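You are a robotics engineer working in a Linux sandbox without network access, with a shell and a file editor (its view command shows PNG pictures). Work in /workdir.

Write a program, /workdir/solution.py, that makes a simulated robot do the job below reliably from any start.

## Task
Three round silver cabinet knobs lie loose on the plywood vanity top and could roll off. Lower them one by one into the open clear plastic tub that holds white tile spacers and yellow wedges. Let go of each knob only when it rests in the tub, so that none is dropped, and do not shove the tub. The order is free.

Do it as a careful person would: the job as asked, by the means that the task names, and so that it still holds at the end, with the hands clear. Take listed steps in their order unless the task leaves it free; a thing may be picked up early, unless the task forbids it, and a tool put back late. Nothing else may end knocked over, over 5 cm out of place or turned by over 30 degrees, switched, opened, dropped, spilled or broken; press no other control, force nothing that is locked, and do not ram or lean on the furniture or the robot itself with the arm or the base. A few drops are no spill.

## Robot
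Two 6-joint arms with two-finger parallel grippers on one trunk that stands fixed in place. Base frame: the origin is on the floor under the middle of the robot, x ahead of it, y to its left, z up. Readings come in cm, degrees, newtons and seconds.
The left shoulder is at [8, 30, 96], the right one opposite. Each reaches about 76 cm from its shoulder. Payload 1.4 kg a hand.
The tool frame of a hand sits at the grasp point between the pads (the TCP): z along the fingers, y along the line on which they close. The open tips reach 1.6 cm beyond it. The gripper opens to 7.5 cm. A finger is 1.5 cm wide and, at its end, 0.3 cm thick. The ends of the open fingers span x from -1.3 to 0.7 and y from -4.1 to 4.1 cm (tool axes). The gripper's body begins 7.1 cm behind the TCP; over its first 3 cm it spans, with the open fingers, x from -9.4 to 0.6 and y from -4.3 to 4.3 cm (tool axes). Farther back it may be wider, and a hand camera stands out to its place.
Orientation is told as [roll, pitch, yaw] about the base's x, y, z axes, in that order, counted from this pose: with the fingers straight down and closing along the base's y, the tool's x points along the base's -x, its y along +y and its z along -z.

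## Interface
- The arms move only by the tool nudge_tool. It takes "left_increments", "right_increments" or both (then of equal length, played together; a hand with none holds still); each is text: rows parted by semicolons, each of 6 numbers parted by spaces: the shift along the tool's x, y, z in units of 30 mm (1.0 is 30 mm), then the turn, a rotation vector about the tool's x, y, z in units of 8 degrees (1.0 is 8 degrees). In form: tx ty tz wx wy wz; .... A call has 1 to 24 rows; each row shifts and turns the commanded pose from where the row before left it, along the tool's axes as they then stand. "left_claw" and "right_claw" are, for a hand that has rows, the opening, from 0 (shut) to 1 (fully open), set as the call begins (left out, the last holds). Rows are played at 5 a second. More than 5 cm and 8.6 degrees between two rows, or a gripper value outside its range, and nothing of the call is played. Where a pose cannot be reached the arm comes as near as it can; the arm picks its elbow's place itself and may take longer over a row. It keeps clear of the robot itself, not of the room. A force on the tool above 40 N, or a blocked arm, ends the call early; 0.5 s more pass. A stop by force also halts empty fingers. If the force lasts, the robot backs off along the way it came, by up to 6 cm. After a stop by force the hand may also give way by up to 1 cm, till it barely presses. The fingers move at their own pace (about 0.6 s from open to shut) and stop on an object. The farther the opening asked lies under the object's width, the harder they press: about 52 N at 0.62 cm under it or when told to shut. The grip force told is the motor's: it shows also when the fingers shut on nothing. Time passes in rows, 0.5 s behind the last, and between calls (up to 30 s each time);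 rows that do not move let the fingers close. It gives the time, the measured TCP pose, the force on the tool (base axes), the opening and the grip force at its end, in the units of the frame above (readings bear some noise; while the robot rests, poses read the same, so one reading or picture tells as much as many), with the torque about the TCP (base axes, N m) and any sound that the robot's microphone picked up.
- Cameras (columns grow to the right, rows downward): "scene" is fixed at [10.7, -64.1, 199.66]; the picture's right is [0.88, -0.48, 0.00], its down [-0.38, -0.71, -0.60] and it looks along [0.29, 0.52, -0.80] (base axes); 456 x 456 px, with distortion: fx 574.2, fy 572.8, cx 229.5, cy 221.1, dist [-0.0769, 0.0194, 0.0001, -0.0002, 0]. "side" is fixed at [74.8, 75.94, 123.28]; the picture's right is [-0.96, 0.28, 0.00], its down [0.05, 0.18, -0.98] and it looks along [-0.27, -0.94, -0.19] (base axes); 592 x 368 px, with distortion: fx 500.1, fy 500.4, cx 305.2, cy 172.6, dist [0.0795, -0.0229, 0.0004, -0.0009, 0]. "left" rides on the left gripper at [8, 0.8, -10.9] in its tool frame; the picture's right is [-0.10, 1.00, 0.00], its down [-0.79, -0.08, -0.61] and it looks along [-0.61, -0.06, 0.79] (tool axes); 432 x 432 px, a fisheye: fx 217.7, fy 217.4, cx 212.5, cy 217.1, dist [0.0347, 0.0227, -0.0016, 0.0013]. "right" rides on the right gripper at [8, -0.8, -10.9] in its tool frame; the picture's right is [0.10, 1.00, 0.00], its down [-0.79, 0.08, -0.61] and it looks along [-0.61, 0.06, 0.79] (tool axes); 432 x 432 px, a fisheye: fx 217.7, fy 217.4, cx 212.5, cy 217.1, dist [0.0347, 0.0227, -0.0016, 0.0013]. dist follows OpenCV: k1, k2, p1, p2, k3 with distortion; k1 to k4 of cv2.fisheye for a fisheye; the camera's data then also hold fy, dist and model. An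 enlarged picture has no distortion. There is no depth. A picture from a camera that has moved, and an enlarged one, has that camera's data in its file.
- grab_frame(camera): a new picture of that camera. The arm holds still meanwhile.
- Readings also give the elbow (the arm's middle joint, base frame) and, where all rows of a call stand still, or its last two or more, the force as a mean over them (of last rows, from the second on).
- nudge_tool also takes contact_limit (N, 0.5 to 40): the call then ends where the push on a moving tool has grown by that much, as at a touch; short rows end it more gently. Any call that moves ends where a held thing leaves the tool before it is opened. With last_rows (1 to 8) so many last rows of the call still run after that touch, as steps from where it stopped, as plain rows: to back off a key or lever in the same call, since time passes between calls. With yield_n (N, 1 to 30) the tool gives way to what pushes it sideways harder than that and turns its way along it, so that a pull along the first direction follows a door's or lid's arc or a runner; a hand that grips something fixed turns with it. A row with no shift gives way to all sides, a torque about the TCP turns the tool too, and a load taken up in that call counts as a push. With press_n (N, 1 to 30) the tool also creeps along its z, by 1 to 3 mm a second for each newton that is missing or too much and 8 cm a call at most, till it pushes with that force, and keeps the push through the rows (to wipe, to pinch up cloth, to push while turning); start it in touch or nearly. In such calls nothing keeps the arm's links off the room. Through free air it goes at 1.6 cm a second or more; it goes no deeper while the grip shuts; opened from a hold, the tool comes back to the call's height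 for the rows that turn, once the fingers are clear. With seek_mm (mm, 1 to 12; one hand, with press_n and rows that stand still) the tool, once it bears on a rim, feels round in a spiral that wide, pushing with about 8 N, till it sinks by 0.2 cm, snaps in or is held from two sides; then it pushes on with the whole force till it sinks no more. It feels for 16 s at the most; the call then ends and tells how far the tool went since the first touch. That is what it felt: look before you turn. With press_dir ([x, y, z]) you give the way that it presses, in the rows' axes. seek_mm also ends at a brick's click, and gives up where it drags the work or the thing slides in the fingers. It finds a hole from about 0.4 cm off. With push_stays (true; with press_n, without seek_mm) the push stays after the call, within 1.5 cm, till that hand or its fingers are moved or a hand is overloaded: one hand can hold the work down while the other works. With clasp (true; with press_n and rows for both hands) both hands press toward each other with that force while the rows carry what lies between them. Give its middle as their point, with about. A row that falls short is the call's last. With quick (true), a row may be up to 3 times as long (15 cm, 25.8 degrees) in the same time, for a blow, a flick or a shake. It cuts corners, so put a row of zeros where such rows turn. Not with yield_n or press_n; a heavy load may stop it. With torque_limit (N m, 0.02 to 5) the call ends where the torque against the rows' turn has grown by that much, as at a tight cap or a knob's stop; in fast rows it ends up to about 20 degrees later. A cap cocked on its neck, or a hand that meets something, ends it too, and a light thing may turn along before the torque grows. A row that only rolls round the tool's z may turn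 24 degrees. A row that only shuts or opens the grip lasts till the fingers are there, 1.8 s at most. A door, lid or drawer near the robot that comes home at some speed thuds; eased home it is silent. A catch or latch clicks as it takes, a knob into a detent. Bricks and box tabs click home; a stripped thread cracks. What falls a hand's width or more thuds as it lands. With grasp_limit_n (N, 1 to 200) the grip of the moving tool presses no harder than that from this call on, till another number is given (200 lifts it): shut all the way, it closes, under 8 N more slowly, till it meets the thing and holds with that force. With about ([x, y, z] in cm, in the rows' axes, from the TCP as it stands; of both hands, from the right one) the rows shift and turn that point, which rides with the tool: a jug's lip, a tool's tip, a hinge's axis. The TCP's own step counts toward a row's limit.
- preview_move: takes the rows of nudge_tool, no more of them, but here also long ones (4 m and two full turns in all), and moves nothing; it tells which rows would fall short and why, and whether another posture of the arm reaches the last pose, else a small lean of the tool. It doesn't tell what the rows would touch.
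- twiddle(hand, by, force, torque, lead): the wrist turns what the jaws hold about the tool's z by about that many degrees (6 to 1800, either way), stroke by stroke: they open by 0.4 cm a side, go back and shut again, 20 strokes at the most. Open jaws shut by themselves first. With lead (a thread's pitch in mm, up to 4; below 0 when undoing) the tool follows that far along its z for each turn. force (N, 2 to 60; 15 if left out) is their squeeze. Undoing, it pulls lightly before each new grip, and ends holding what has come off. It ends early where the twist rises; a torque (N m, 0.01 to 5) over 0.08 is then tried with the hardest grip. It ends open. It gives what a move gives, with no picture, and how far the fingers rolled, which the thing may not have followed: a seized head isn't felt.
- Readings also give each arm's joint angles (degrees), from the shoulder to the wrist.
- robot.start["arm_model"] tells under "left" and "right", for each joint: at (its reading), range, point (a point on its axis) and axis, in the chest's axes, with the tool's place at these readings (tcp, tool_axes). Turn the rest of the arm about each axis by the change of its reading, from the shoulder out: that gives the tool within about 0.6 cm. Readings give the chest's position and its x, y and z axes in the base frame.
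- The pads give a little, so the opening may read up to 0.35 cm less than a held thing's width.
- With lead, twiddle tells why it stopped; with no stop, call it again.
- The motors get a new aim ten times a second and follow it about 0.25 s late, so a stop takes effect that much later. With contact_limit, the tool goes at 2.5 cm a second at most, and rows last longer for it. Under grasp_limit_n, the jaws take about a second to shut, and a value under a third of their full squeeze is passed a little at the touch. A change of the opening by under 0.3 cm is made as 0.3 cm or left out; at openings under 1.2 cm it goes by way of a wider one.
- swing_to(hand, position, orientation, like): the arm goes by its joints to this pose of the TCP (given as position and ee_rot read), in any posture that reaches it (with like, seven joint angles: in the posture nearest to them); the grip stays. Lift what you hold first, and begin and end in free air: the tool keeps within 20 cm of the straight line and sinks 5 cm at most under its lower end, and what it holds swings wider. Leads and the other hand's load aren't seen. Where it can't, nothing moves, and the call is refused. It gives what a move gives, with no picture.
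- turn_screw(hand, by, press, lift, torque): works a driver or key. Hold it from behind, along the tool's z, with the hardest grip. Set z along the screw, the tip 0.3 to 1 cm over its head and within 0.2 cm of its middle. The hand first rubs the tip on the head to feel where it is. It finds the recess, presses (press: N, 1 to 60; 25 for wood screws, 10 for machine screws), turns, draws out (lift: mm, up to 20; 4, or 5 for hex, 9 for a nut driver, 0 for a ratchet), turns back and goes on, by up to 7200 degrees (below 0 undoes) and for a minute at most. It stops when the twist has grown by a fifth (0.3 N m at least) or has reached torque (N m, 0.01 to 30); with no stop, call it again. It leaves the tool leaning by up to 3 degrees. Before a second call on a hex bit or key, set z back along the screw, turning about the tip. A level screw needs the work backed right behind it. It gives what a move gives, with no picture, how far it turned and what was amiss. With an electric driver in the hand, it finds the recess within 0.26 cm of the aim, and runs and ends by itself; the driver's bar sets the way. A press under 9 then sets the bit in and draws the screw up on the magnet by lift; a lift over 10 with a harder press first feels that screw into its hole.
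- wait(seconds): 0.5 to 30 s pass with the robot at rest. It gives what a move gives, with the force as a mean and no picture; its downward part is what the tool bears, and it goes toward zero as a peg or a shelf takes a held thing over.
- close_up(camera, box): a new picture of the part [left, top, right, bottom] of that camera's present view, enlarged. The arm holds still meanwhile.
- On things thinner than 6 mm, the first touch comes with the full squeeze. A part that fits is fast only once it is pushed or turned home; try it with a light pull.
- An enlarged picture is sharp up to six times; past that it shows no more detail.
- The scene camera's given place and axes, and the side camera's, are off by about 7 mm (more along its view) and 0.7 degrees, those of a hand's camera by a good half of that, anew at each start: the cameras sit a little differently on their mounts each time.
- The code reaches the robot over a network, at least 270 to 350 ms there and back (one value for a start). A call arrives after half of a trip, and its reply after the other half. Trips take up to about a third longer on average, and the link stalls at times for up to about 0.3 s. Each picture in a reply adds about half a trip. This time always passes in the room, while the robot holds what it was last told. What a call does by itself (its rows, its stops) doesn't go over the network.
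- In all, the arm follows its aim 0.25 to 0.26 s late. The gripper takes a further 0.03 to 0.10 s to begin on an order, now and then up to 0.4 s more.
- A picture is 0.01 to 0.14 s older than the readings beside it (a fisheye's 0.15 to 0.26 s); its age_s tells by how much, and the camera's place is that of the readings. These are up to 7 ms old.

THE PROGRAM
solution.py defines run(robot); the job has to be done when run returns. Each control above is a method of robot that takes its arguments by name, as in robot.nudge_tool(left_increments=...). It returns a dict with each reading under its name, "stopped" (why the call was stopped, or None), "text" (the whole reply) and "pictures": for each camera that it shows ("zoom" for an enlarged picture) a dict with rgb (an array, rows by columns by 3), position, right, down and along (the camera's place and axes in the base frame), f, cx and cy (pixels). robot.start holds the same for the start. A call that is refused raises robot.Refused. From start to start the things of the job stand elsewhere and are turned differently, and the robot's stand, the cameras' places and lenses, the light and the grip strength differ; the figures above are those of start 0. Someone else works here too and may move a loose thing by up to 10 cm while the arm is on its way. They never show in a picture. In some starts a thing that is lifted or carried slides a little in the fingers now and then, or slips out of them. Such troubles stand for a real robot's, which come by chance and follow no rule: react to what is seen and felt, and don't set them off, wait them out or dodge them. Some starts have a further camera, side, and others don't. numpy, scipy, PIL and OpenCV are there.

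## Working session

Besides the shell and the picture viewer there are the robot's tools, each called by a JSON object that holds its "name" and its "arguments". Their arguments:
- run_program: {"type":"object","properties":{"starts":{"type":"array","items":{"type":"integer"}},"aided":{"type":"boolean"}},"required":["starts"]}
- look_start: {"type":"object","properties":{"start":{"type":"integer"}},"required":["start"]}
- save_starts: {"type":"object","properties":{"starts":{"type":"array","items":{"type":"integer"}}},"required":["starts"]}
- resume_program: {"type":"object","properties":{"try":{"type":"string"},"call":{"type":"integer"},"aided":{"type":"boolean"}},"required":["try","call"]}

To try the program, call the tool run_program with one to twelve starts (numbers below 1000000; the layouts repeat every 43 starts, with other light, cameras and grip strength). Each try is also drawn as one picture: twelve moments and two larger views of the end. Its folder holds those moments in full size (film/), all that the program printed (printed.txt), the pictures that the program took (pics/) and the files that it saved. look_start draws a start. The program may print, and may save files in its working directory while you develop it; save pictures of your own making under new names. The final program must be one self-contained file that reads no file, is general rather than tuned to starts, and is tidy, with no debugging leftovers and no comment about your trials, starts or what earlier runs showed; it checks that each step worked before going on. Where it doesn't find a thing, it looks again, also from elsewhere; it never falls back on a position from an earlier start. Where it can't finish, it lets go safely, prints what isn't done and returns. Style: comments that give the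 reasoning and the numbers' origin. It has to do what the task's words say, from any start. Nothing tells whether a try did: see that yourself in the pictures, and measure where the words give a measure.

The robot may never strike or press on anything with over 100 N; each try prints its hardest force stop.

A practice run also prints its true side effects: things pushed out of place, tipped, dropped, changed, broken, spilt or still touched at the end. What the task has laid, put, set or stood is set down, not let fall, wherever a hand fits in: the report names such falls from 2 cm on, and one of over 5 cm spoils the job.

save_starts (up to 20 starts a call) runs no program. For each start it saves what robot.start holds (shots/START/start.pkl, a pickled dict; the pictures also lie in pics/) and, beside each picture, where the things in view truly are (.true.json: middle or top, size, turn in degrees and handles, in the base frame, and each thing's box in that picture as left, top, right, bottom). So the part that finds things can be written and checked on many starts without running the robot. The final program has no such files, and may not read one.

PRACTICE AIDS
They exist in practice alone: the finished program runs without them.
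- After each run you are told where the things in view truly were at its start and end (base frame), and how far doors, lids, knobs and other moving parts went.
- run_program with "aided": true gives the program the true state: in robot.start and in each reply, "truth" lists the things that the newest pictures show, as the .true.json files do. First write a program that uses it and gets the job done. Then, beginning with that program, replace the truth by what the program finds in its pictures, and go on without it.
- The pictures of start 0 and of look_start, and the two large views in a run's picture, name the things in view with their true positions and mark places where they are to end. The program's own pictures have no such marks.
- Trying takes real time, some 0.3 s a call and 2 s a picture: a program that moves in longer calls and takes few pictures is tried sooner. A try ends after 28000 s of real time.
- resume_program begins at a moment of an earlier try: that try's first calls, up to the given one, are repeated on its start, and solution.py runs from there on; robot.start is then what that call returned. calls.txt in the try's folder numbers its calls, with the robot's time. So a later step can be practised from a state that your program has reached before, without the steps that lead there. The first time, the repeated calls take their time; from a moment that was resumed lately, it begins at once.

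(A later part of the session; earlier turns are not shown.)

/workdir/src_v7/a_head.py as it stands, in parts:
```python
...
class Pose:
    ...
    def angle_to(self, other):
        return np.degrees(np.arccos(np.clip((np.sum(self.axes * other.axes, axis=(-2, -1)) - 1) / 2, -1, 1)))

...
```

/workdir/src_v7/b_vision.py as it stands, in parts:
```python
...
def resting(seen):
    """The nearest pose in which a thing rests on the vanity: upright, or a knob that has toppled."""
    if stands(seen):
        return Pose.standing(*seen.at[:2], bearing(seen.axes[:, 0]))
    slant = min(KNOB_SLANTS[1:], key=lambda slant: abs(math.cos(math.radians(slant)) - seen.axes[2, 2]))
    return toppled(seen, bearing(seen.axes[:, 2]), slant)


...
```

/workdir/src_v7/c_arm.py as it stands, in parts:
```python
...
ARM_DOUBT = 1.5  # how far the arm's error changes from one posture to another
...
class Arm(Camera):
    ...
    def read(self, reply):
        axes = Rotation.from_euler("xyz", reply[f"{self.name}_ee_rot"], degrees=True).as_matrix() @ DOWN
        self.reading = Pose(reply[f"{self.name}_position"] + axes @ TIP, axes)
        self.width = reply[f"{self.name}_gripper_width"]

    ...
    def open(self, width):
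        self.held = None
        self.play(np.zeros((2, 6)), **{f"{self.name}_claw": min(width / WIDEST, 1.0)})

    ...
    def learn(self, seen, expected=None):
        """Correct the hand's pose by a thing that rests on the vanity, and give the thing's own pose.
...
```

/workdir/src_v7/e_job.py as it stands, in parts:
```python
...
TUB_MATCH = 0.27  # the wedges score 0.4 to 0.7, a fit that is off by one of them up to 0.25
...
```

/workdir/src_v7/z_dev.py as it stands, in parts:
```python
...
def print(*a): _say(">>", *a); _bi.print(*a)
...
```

View /workdir/v/a.png

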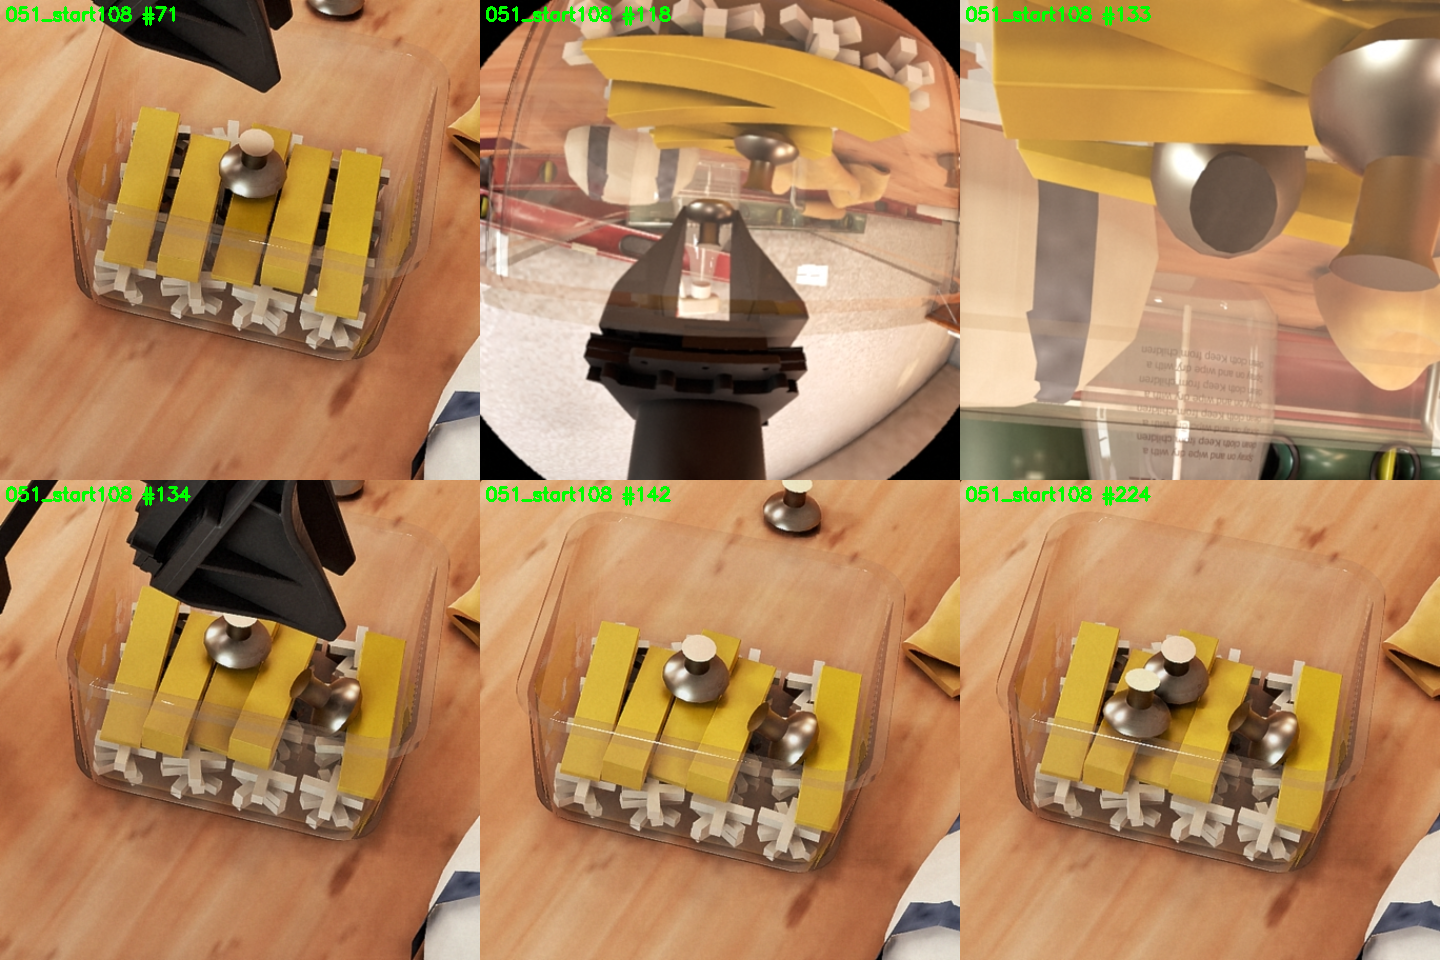

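```bash
cd /workdir && cat mk.sh && ls src && grep -n "TUB_MATCH" -r src/*.py && grep -n "def sight_tub" -A60 src/e_job.py
```

```text
#!/bin/sh
cd /workdir/src
if [ "$1" = final ]; then cat [a-e]_*.py | grep -v '^ *note('; else cat [a-e]_*.py z_dev.py; fi > ../solution.py
python -m pyflakes ../solution.py 2>/dev/null; python -c "import ast;ast.parse(open('/workdir/solution.py').read())"; wc -l ../solution.py
a_head.py
b_vision.py
c_arm.py
d_plan.py
e_job.py
z_dev.py
src/e_job.py:6:TUB_MATCH = 0.27  # the wedges score 0.4 to 0.7, a fit that is off by one of them up to 0.25
src/e_job.py:437:        if quality < TUB_MATCH or not likely:
430:    def sight_tub(self, arm):
431-        """Correct the hand's pose by the wedges, if they are seen well enough where they are expected."""
432-        slant = 1.5 + arm.doubt  # the hand's slant is off by about a degree more for each cm of doubt
433-        seen, quality = match_tub(arm.look(), [self.room.tub], self.room.stowed, slant)
434-        note("tub sight", seen, quality, self.room.tub, arm.hand, arm.doubt)
435-        reach = max(arm.doubt, ARM_DOUBT) + 1.2  # the last sight may have been that much off too
436-        likely = np.linalg.norm(seen.at - self.room.tub.at) < reach and seen.angle_to(resting(seen)) < 2.5 * slant
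437-        if quality < TUB_MATCH or not likely:
438-            return False
439-        arm.doubt = reach
440-        self.room.tub = arm.learn(seen, self.room.tub)
441-        note("learnt", arm.offset, np.degrees(Rotation.from_matrix(arm.twist).as_rotvec()))
442-        return True
443-
444-    def choose_spot(self, arm, barred):
445-        rating = plan_drops(arm, self.room, arm.held, SPOTS).score
446-        for spot in barred:
447-            rating = rating - 0.15 * crowding(SPOTS, spot)
448-        others = [np.max([way[2] for way in ways], axis=0) for _, ways in self.ways()]
449-        if others:  # a knob that is set down near the arm would be in the way of the later ones
450-            reach = np.linalg.norm(self.room.tub.place(SPOTS) - arm.linkage.base, axis=1)
451-            rating = rating + 0.03 * (reach - reach.mean())
452-        if not np.isfinite(rating.max()):
453-            raise Setback("no spot in the tub is in reach")
454-        return SPOTS[allot([rating] + others[: KNOB_COUNT - 1])[0]]
455-
456-    def plan_drop(self, arm, spot):
457-        """The best way to set the held knob down at the spot or next to it, and the height of its support."""
458-        near = SPOTS[np.linalg.norm((SPOTS - spot)[:, :2], axis=1) < 1.1]
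459-        plans = plan_drops(arm, self.room, arm.held, near)
460-        best = np.argmax(plans.score - 0.8 * np.linalg.norm(near - spot, axis=1))
461-        note("drop", near[best], plans.hand[best], plans.hover[best], plans.score[best])
462-        if not np.isfinite(plans.score[best]):
463-            raise Setback("the spot in the tub is out of reach after all")
464-        return plans.hand[best], plans.hover[best], TOP + near[best][2]
465-
466-    def look_into_tub(self, arm, spot):
467-        """Right above the tub the camera looks past the wedges, so the hand first looks from short of it."""
468-        _, hover, _ = self.plan_drop(arm, spot)
469-        self.travel(arm, plan_lookout(arm, self.room, hover, (8, 6, 4, 0)))
470-        self.sight_held(arm)
471-        return self.sight_tub(arm)
472-
473-    def lower_into_tub(self, arm, spot, tolerance):
474-        for attempt in range(3):
475-            goal, hover, floor = self.plan_drop(arm, spot)
476-            if attempt and np.linalg.norm(hover.at - arm.hand.at) < 1.5 and hover.angle_to(arm.hand) < 12:
477-                break
478-            self.travel(arm, hover)
479-            self.sight_tub(arm)
480-        for share in (0.9, 0.6, 0.35):
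481-            via = goal.towards(hover, share)
482-            arm.move(via, step=0.7)
483-            arm.settle(np.r_[via.at[:2], arm.hand.at[2]], 0.25)
484-            if share < 0.9:
485-                self.sight_tub(arm)
486-        self.sight_held(arm)
487-        if self.descend(arm, floor) > tolerance:
488-            raise Setback("the knob did not come to rest on the wedges")
489-
490-    def stow(self, arm):
```

```bash
cd /workdir && sed -n 1,30p src/e_job.py && python - <<'E'
import re
p='/workdir/src/e_job.py'
s=open(p).read()
s=s.replace("TUB_MATCH = 0.27  # the wedges score 0.4 to 0.7, a fit that is off by one of them up to 0.25","TUB_MATCH = 0.25  # the wedges score 0.4 to 0.7, a fit that is off by one of them up to 0.25")
old=s[s.index("        reach = max(arm.doubt, ARM_DOUBT) + 1.2  # the last sight may have been that much off too\n        likely"):s.index("        arm.doubt = reach\n        self.room.tub = arm.learn(seen")]
new='''        reach = max(arm.doubt, ARM_DOUBT) + 1.2  # the last sight may have been that much off too
        error = np.linalg.norm(seen.at - self.room.tub.at)
        likely = error < reach and seen.angle_to(resting(seen)) < 2.5 * slant
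        # Wedges that a knob has pushed apart still match a little, so a larger correction needs a better match.
        if quality < TUB_MATCH + 0.04 * error or not likely:
            return False
'''
s=s.replace(old,new)
open(p,'w').write(s)
E
grep -n "def sight_tub" -A16 src/e_job.py
```

```text
# ---------------------------------------------------------------------------------------- the job

KNOB_MATCH = 0.3  # a knob scores 0.4 to 0.65, the edges of other things up to 0.25
TUB_MATCH = 0.27  # the wedges score 0.4 to 0.7, a fit that is off by one of them up to 0.25
CREEP = 0.16  # three times the hand's scatter fore and aft; a touch of under 1 N slides it so far ahead
STALL = 1.6  # friction alone holds the hand up to 1 cm above its command
ROUNDS = 18  # three knobs, a push for each, and room for setbacks


def apart(one, other):
    return np.linalg.norm((one.place(KNOB_MIDDLE) - other.place(KNOB_MIDDLE))[:2])


def count_near(knob, others, distance):
    return sum(apart(knob, other) < distance for other in others)


def on_pads(knob, slack=0.0):
    """Whether a knob, given in the hand's frame, lies where the pads take it, or within the slack of that.

    A standing knob's rim is only 0.4 cm up, where the pads' corners are 0.5 cm wide."""
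    x, y, z = grip_point(knob)
    return x < slack - 0.13 and z < slack + 0.03 and x > z - 1.0 and abs(y) < 0.45


def right_width(knob, width):
    """Closed on that knob, the fingers read up to 0.35 cm too little; on its taper, still less."""
    return (KNOB_PROFILE[-1, 1] if endwise(knob) else KNOB_WIDTH) - 0.45 < width < KNOB_WIDTH + 0.25
430:    def sight_tub(self, arm):
431-        """Correct the hand's pose by the wedges, if they are seen well enough where they are expected."""
432-        slant = 1.5 + arm.doubt  # the hand's slant is off by about a degree more for each cm of doubt
433-        seen, quality = match_tub(arm.look(), [self.room.tub], self.room.stowed, slant)
434-        note("tub sight", seen, quality, self.room.tub, arm.hand, arm.doubt)
435-        reach = max(arm.doubt, ARM_DOUBT) + 1.2  # the last sight may have been that much off too
436-        error = np.linalg.norm(seen.at - self.room.tub.at)
437-        likely = error < reach and seen.angle_to(resting(seen)) < 2.5 * slant
438-        # Wedges that a knob has pushed apart still match a little, so a larger correction needs a better match.
439-        if quality < TUB_MATCH + 0.04 * error or not likely:
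440-            return False
441-        arm.doubt = reach
442-        self.room.tub = arm.learn(seen, self.room.tub)
443-        note("learnt", arm.offset, np.degrees(Rotation.from_matrix(arm.twist).as_rotvec()))
444-        return True
445-
446-    def choose_spot(self, arm, barred):
```

```bash
cd /workdir && ls runs | tail -20 && grep -h "tub sight" runs/051*/notes.txt | head -5 && cat dev/pl.sh
```

```text
042_start25
043_start25
044_start25
046_start22
047_start22
048_start22
049_start111
049_start63
049_start64
049_start65
049_start66
049_start68
051_start103
051_start104
051_start108
051_start132
051_start134
051_start154
051_start93
051_start98
    tub sight <[60.79 -6.09 90.01] yaw129 ax[-0.5  0.1]> 0.62 <[60.43 -6.18 89.6 ] yaw130 ax[0. 0.]> <[ 56.22  -2.51 100.78] h-62 t63.1> 1.50
    tub sight <[60.6  -6.02 89.51] yaw129 ax[-0.7  0.2]> 0.64 <[60.43 -6.18 89.6 ] yaw129 ax[0. 0.]> <[ 60.3   -9.62 101.4 ] h-61 t63.8> 0.86
    tub sight <[60.38 -6.12 89.61] yaw129 ax[ 0.2 -0.1]> 0.65 <[60.43 -6.18 89.6 ] yaw129 ax[0. 0.]> <[ 60.42 -10.04  98.18] h-62 t61.3> 0.00
    tub sight <[60.48 -6.16 89.62] yaw129 ax[0.1 0.1]> 0.69 <[60.43 -6.18 89.6 ] yaw129 ax[0. 0.]> <[60.35 -9.99 96.34] h-63 t59.9> 0.00
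    tub sight <[60.81 -6.19 89.47] yaw131 ax[-0.3  0.3]> 0.49 <[60.43 -6.18 89.6 ] yaw129 ax[0. 0.]> <[ 54.82  -3.98 101.1 ] h32 t53.3> 1.50
#!/bin/sh
# compact log: truth only when it changes; no candidates unless asked
python - "$@" <<'P'
import sys,re,glob
d=sorted(glob.glob('/workdir/runs/*'+sys.argv[1]))[-1]; skip=sys.argv[2].split(',') if len(sys.argv)>2 else ['candidate','option']
last=set(); n=''
for l in open(d+'/notes.txt'):
    l=l.rstrip()
    m=re.match(r'#(\d+) (scene|left|right|None)(.*)',l)
    if m:
        n=m.group(1); items=re.findall(r"\('(...)', \[(.*?)\], (.*?)\)",m.group(3)); new=[i for i in items if i not in last]
        last|=set(items)
        if new: print('  TRUE',' '.join('%s[%s]%s'%i for i in new))
        continue
    if 'TEXT' in l and ' None ["' in l and 'out of reach' not in l and 'sound' not in l and l.count('"')<=2 and "joints allow" in l and l.rstrip().endswith(']"]'): continue
    w=l.split()
    if w and w[0] in skip: continue
    print(n,re.sub(r' +',' ',l)[:210])
P
```

```bash
cd /workdir && python - <<'E'
import glob,re,numpy as np
rows=[]
for d in sorted(glob.glob('runs/049*')+glob.glob('runs/051*')):
    L=open(d+'/notes.txt').read().split('\n')
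    for i,l in enumerate(L):
        m=re.match(r'\s*tub sight <\[(.*?)\].*?> ([\d.]+) <\[(.*?)\].*> ([\d.]+)$',l)
        if m:
            a=np.array(m.group(1).split(),float);b=np.array(m.group(3).split(),float)
            q=float(m.group(2));e=np.linalg.norm(a-b)
            acc='learnt' in L[i+1]
            rows.append((d,q,e,acc,float(m.group(4))))
print(len(rows))
for r in rows:
    new=r[1]>=0.25+0.04*r[2]
    if r[1]<0.42: print(r[0][5:],'%.2f %.2f'%r[1:3],r[3],r[4],'new',new)
E
```

```text
182
049_start111 0.39 1.28 True 0.83 new True
049_start65 0.38 0.11 True 0.99 new True
049_start65 0.41 0.57 True 0.83 new True
049_start65 0.41 0.09 True 0.0 new True
049_start68 0.40 0.70 True 1.5 new True
051_start104 0.35 0.19 True 0.0 new True
051_start104 0.39 0.08 True 0.0 new True
051_start108 0.28 1.38 True 1.5 new False
051_start108 0.24 0.57 False 0.91 new False
051_start108 0.21 0.59 False 0.91 new False
051_start108 0.20 0.46 False 0.91 new False
051_start108 0.28 2.12 True 1.5 new False
051_start108 0.19 0.88 False 0.67 new False
051_start108 0.18 1.26 False 0.67 new False
051_start108 0.19 1.35 False 0.67 new False
```

```bash
cd /workdir && ./mk.sh final && cp solution.py final_v7.py && rm -rf src_v7 && cp -r src src_v7 && awk 'length>120' solution.py | wc -l && grep -n "note\b\|note(\|truth\|open(\|pickle\|print(" solution.py; python - <<'E'
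import ast,re
s=open('/workdir/solution.py').read()
t=ast.parse(s)
names=set()
for n in ast.walk(t):
    if isinstance(n,(ast.FunctionDef,ast.ClassDef)): names.add(n.name)
for n in t.body:
    if isinstance(n,ast.Assign):
        for x in n.targets:
            for y in ast.walk(x):
                if isinstance(y,ast.Name): names.add(y.id)
    if isinstance(n,(ast.Import,ast.ImportFrom)):
        for a in n.names: names.add(a.asname or a.name)
for n in sorted(names):
    if len(re.findall(r'\b'+re.escape(n)+r'\b',s))<2: print('unused',n)
E
```

```text
1687 ../solution.py
0
861:    def open(self, width):
1236:                print(f"Setback: {setback}.")
1243:        print(f"{len(self.room.stowed)} of {KNOB_COUNT} knobs were set down in the tub.")
1245:            print(f"Not done: a knob is still on the vanity, at x {knob.at[0]:.0f}, y {knob.at[1]:.0f}.")
1247:            print("Not done: the tub was not found.")
1249:            print("Not done: a knob is neither set down nor on the vanity. If it slipped, it may lie in the tub.")
1299:                print(f"Setback: {setback}.")
1330:            print(f"Setback: {setback}.")
1472:        arm.open(PICK_OPENING)
1551:            arm.open(PICK_OPENING)
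1585:        arm.open(PICK_OPENING)
1661:                print(f"Setback: {setback}.")
1672:        arm.open(RELEASE_OPENING)
unused __getitem__
unused __len__
unused __matmul__
```

{"name": "run_program", "arguments": {"starts": [26,27,28,29,30]}}

```text
start 26: the program ran to its end; ended at 268 s after 178 calls; force stops 0; side effects: none; picture: runs/052_start26/film.png
truly, at the start (base frame, cm): cabinet knob middle [46.4, 17.6, 90.8], turned -91.0 degrees; clear plastic tub middle [60.3, -2.2, 93.5], turned 3.0 degrees; cabinet knob middle [44.4, -3.3, 90.8], turned 138.0 degrees; cabinet knob middle [41.4, 6.1, 90.8], turned 133.0 degrees; construction screw middle [45.9, -24.5, 90.4], turned -88.0 degrees; construction screw middle [45.9, -24.5, 91.2], turned 92.0 degrees; construction screw middle [45.9, -24.5, 92.0], turned -88.0 degrees; construction screw middle [45.9, -24.5, 92.8], turned 91.0 degrees; construction screw middle [47.0, -25.1, 90.4], turned 92.0 degrees; construction screw middle [45.9, -24.5, 93.6], turned -88.0 degrees; construction screw middle [47.0, -25.1, 91.2], turned -88.0 degrees; construction screw middle [47.0, -25.1, 92.0], turned 92.0 degrees; construction screw middle [47.0, -25.1, 92.8], turned -88.0 degrees; construction screw middle [47.0, -25.1, 93.6], turned 91.0 degrees; construction screw middle [48.0, -24.4, 90.4], turned -89.0 degrees; construction screw middle [48.0, -24.4, 91.2], turned 92.0 degrees
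truly, at the end (base frame, cm): cabinet knob middle [63.5, -2.2, 94.0], turned -124.0 degrees; clear plastic tub middle [60.3, -2.2, 93.5], turned 3.0 degrees; cabinet knob middle [60.8, -4.7, 93.6], turned 101.0 degrees; cabinet knob middle [60.3, -0.6, 93.7], turned 164.0 degrees; construction screw middle [45.9, -24.5, 93.6], turned -88.0 degrees; construction screw middle [45.9, -24.5, 92.8], turned 91.0 degrees; construction screw middle [45.9, -24.5, 92.0], turned -88.0 degrees; construction screw middle [45.9, -24.5, 91.2], turned 92.0 degrees; construction screw middle [47.0, -25.1, 93.6], turned 91.0 degrees; construction screw middle [45.9, -24.5, 90.4], turned -88.0 degrees; construction screw middle [47.0, -25.1, 92.8], turned -88.0 degrees; construction screw middle [47.0, -25.1, 92.0], turned 92.0 degrees; bit holder middle [48.6, -26.5, 94.7], turned -88.0 degrees; construction screw middle [47.0, -25.1, 91.2], turned -88.0 degrees; construction screw middle [47.0, -25.1, 90.4], turned 92.0 degrees; construction screw middle [48.0, -24.4, 93.6], turned -89.0 degrees
truly, parts that move: screw box lid turns from 0 (shut) to 168 (open) degrees: -0 at the start, -0 to -0 on the way, -0 at the end
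3 of 3 knobs were set down in the tub.

start 27: the program ran to its end; ended at 421 s after 222 calls; force stops 0; side effects: none; picture: runs/052_start27/film.png
truly, at the start (base frame, cm): cabinet knob middle [54.4, 18.8, 90.8], turned -123.0 degrees; clear plastic tub middle [55.9, -8.6, 93.5], turned 2.0 degrees; cabinet knob middle [37.0, -9.8, 90.8], turned -59.0 degrees; cabinet knob middle [51.6, 8.1, 90.8], turned -64.0 degrees; construction screw middle [40.9, -24.5, 90.4], turned -88.0 degrees; construction screw middle [40.9, -24.5, 91.2], turned 92.0 degrees; construction screw middle [40.9, -24.5, 92.0], turned -88.0 degrees; construction screw middle [40.9, -24.5, 92.8], turned 91.0 degrees; construction screw middle [42.0, -25.1, 91.2], turned -88.0 degrees; construction screw middle [42.0, -25.1, 92.0], turned 92.0 degrees; construction screw middle [40.9, -24.5, 93.6], turned -88.0 degrees; construction screw middle [42.0, -25.1, 92.8], turned -88.0 degrees; construction screw middle [42.0, -25.1, 93.6], turned 91.0 degrees; bit holder middle [43.6, -26.5, 94.7], turned -88.0 degrees; construction screw middle [43.0, -24.4, 93.6], turned -89.0 degrees; construction screw middle [44.0, -25.0, 93.6], turned 92.0 degrees
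truly, at the end (base frame, cm): cabinet knob middle [59.0, -8.5, 93.9], turned -129.0 degrees; clear plastic tub middle [55.9, -8.6, 93.5], turned 2.0 degrees; cabinet knob middle [55.8, -11.5, 93.6], turned -115.0 degrees; cabinet knob middle [55.8, -6.3, 93.5], turned -77.0 degrees; construction screw middle [40.9, -24.5, 93.6], turned -88.0 degrees; construction screw middle [40.9, -24.5, 92.0], turned -88.0 degrees; construction screw middle [40.9, -24.5, 91.2], turned 92.0 degrees; construction screw middle [42.0, -25.1, 93.6], turned 91.0 degrees; bit holder middle [43.6, -26.5, 94.7], turned -88.0 degrees; construction screw middle [42.0, -25.1, 92.8], turned -88.0 degrees; construction screw middle [40.9, -24.5, 90.4], turned -88.0 degrees; construction screw middle [42.0, -25.1, 92.0], turned 92.0 degrees; construction screw middle [42.0, -25.1, 91.2], turned -88.0 degrees; construction screw middle [42.0, -25.1, 90.4], turned 92.0 degrees; construction screw middle [43.0, -24.4, 93.6], turned -89.0 degrees; screw box middle [43.5, -24.7, 98.0], turned -88.0 degrees
truly, parts that move: left chest top drawer slides from 0 (shut) to 412 (open) mm: 0 at the start, 0 to 0 on the way, 0 at the end; screw box lid turns from 0 (shut) to 168 (open) degrees: -0 at the start, -0 to -0 on the way, -0 at the end
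Setback: the knob is not where it was.
Setback: the knob may have been moved.
Setback: a knob slipped out of the fingers.
3 of 3 knobs were set down in the tub.

start 28: the program ran to its end; ended at 443 s after 297 calls; force stops 0; side effects: none; picture: runs/052_start28/film.png
truly, at the start (base frame, cm): cabinet knob middle [53.4, 18.6, 90.8], turned -55.0 degrees; clear plastic tub middle [66.5, -4.3, 93.5], turned -90.0 degrees; cabinet knob middle [54.2, -11.2, 90.8], turned 118.0 degrees; cabinet knob middle [61.9, 8.0, 90.8], turned -137.0 degrees; construction screw middle [50.9, -24.5, 90.4], turned -88.0 degrees; construction screw middle [50.9, -24.5, 92.0], turned -88.0 degrees; construction screw middle [50.9, -24.5, 92.8], turned 91.0 degrees; construction screw middle [50.9, -24.5, 93.6], turned -88.0 degrees; construction screw middle [52.0, -25.1, 90.4], turned 92.0 degrees; construction screw middle [52.0, -25.1, 91.2], turned -88.0 degrees; construction screw middle [53.0, -24.4, 90.4], turned -89.0 degrees; construction screw middle [53.0, -24.4, 91.2], turned 92.0 degrees; construction screw middle [53.0, -24.4, 92.0], turned -88.0 degrees; construction screw middle [53.0, -24.4, 93.6], turned -89.0 degrees; bit holder middle [53.6, -26.5, 94.7], turned -88.0 degrees; construction screw middle [54.0, -25.0, 90.4], turned 92.0 degrees
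truly, at the end (base frame, cm): cabinet knob middle [66.5, -5.1, 93.6], turned -69.0 degrees; clear plastic tub middle [66.5, -4.3, 93.5], turned -90.0 degrees; cabinet knob middle [70.6, -0.9, 93.5], turned 125.0 degrees; cabinet knob middle [70.3, -4.9, 93.7], turned -146.0 degrees; construction screw middle [50.9, -24.5, 93.6], turned -88.0 degrees; construction screw middle [50.9, -24.5, 92.8], turned 91.0 degrees; construction screw middle [50.9, -24.5, 92.0], turned -88.0 degrees; construction screw middle [50.9, -24.5, 91.2], turned 92.0 degrees; construction screw middle [50.9, -24.5, 90.4], turned -88.0 degrees; construction screw middle [52.0, -25.1, 93.6], turned 91.0 degrees; construction screw middle [52.0, -25.1, 92.8], turned -88.0 degrees; construction screw middle [52.0, -25.1, 92.0], turned 92.0 degrees; construction screw middle [52.0, -25.1, 91.2], turned -88.0 degrees; bit holder middle [53.6, -26.5, 94.7], turned -88.0 degrees; construction screw middle [52.0, -25.1, 90.4], turned 92.0 degrees; construction screw middle [53.0, -24.4, 93.6], turned -89.0 degrees
truly, parts that move: left chest top drawer slides from 0 (shut) to 412 (open) mm: 0 at the start, 0 to 0 on the way, 0 at the end; screw box lid turns from 0 (shut) to 168 (open) degrees: -0 at the start, -0 to -0 on the way, -0 at the end
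3 of 3 knobs were set down in the tub.

start 29: the program ran to its end; ended at 390 s after 267 calls; force stops 0; side effects: none; picture: runs/052_start29/film.png
truly, at the start (base frame, cm): cabinet knob middle [57.4, 16.8, 90.8], turned 33.0 degrees; clear plastic tub middle [65.8, -8.6, 93.5], turned 113.0 degrees; cabinet knob middle [49.2, -4.0, 90.8], turned -160.0 degrees; cabinet knob middle [51.4, 9.7, 90.8], turned 96.0 degrees; construction screw middle [50.9, -24.5, 93.6], turned -88.0 degrees; construction screw middle [52.0, -25.1, 92.8], turned -88.0 degrees; construction screw middle [53.0, -24.4, 90.4], turned -89.0 degrees; construction screw middle [53.0, -24.4, 92.8], turned 92.0 degrees; construction screw middle [53.0, -24.4, 93.6], turned -89.0 degrees; bit holder middle [53.6, -26.5, 94.7], turned -88.0 degrees; construction screw middle [54.0, -25.0, 90.4], turned 92.0 degrees; construction screw middle [54.0, -25.0, 91.2], turned -88.0 degrees; construction screw middle [54.0, -25.0, 92.8], turned -88.0 degrees; screw box middle [53.5, -24.7, 98.0], turned -88.0 degrees; construction screw middle [55.0, -24.3, 90.4], turned -88.0 degrees; construction screw middle [55.0, -24.3, 91.2], turned 91.0 degrees
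truly, at the end (base frame, cm): cabinet knob middle [68.8, -7.2, 93.7], turned 28.0 degrees; clear plastic tub middle [65.8, -8.6, 93.5], turned 113.0 degrees; cabinet knob middle [65.6, -9.7, 93.6], turned -173.0 degrees; cabinet knob middle [64.5, -6.0, 93.9], turned 104.0 degrees; construction screw middle [50.9, -24.5, 93.6], turned -88.0 degrees; construction screw middle [50.9, -24.5, 92.8], turned 91.0 degrees; construction screw middle [50.9, -24.5, 92.0], turned -88.0 degrees; construction screw middle [50.9, -24.5, 91.2], turned 92.0 degrees; construction screw middle [52.0, -25.1, 93.6], turned 91.0 degrees; construction screw middle [50.9, -24.5, 90.4], turned -88.0 degrees; construction screw middle [52.0, -25.1, 92.8], turned -88.0 degrees; construction screw middle [52.0, -25.1, 92.0], turned 92.0 degrees; bit holder middle [53.6, -26.5, 94.7], turned -88.0 degrees; construction screw middle [52.0, -25.1, 91.2], turned -88.0 degrees; construction screw middle [52.0, -25.1, 90.4], turned 92.0 degrees; screw box middle [53.5, -24.7, 98.0], turned -88.0 degrees
truly, parts that move: screw box lid turns from 0 (shut) to 168 (open) degrees: -0 at the start, -0 to -0 on the way, -0 at the end; left chest top drawer slides from 0 (shut) to 412 (open) mm: 0 at the start, 0 to 0 on the way, 0 at the end
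3 of 3 knobs were set down in the tub.

start 30: the program ran to its end; ended at 300 s after 187 calls; force stops 0; side effects: none; picture: runs/052_start30/film.png
truly, at the start (base frame, cm): cabinet knob middle [56.1, 17.0, 90.8], turned 75.0 degrees; clear plastic tub middle [60.8, 5.1, 93.5], turned -105.0 degrees; cabinet knob middle [44.9, 4.8, 90.8], turned -16.0 degrees; cabinet knob middle [47.7, 20.8, 90.8], turned 133.0 degrees; construction screw middle [45.9, -19.5, 90.4], turned -88.0 degrees; construction screw middle [45.9, -19.5, 91.2], turned 92.0 degrees; construction screw middle [45.9, -19.5, 92.0], turned -88.0 degrees; construction screw middle [45.9, -19.5, 92.8], turned 91.0 degrees; construction screw middle [47.0, -20.1, 90.4], turned 92.0 degrees; construction screw middle [45.9, -19.5, 93.6], turned -88.0 degrees; construction screw middle [47.0, -20.1, 91.2], turned -88.0 degrees; construction screw middle [47.0, -20.1, 92.0], turned 92.0 degrees; construction screw middle [47.0, -20.1, 92.8], turned -88.0 degrees; construction screw middle [47.0, -20.1, 93.6], turned 91.0 degrees; construction screw middle [48.0, -19.4, 90.4], turned -89.0 degrees; construction screw middle [48.0, -19.4, 91.2], turned 92.0 degrees
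truly, at the end (base frame, cm): cabinet knob middle [59.6, 6.2, 93.7], turned 143.0 degrees; clear plastic tub middle [60.8, 5.1, 93.5], turned -105.0 degrees; cabinet knob middle [63.6, 6.9, 93.8], turned 23.0 degrees; cabinet knob middle [60.0, 2.2, 93.9], turned 116.0 degrees; construction screw middle [45.9, -19.5, 93.6], turned -88.0 degrees; construction screw middle [45.9, -19.5, 92.8], turned 91.0 degrees; construction screw middle [45.9, -19.5, 92.0], turned -88.0 degrees; bit holder middle [48.6, -21.5, 94.7], turned -88.0 degrees; construction screw middle [47.0, -20.1, 93.6], turned 91.0 degrees; construction screw middle [47.0, -20.1, 92.8], turned -88.0 degrees; construction screw middle [45.9, -19.5, 90.4], turned -88.0 degrees; screw box middle [48.5, -19.7, 98.0], turned -88.0 degrees; construction screw middle [48.0, -19.4, 93.6], turned -89.0 degrees; construction screw middle [48.0, -19.4, 92.8], turned 92.0 degrees; construction screw middle [48.0, -19.4, 92.0], turned -88.0 degrees; construction screw middle [48.0, -19.4, 91.2], turned 92.0 degrees
Setback: the knob may have been moved.
3 of 3 knobs were set down in the tub.
```

View /workdir/runs/052_start27/film.png

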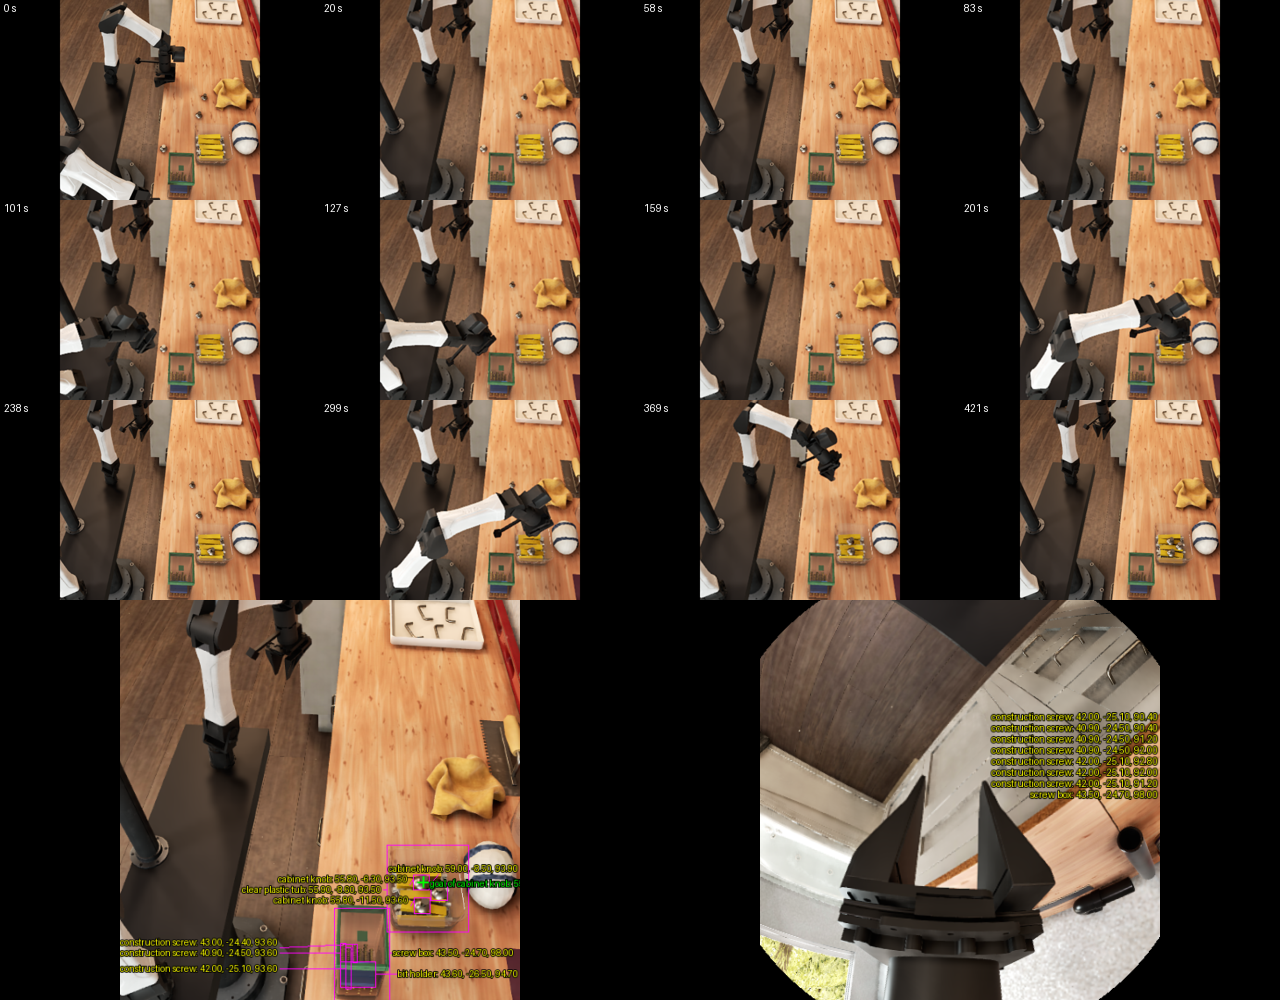

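View /workdir/runs/052_start28/film.png

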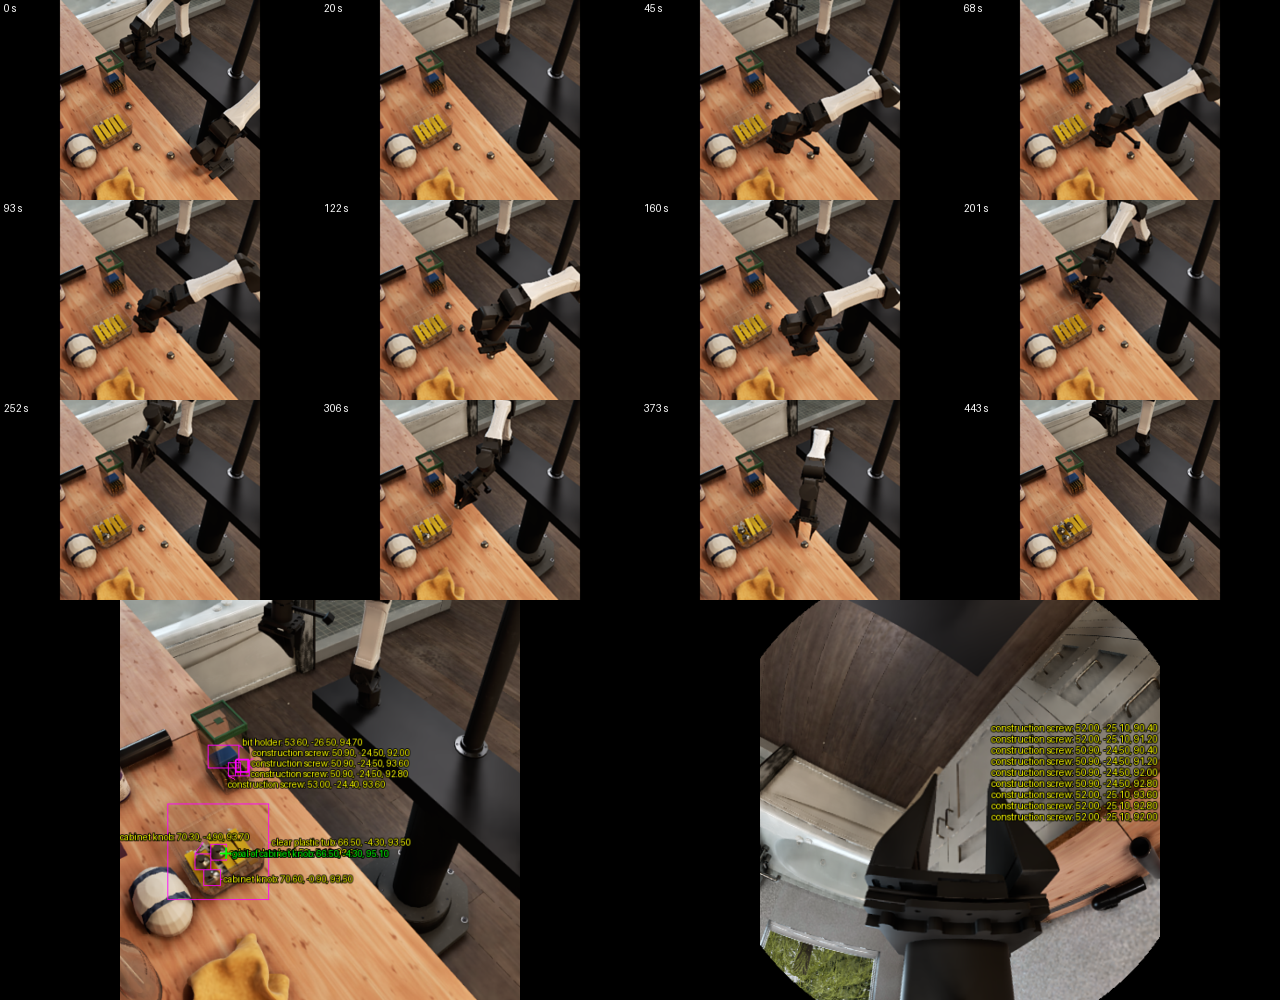

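```bash
cd /workdir && ./mk.sh
```

```text
1747 ../solution.py
```

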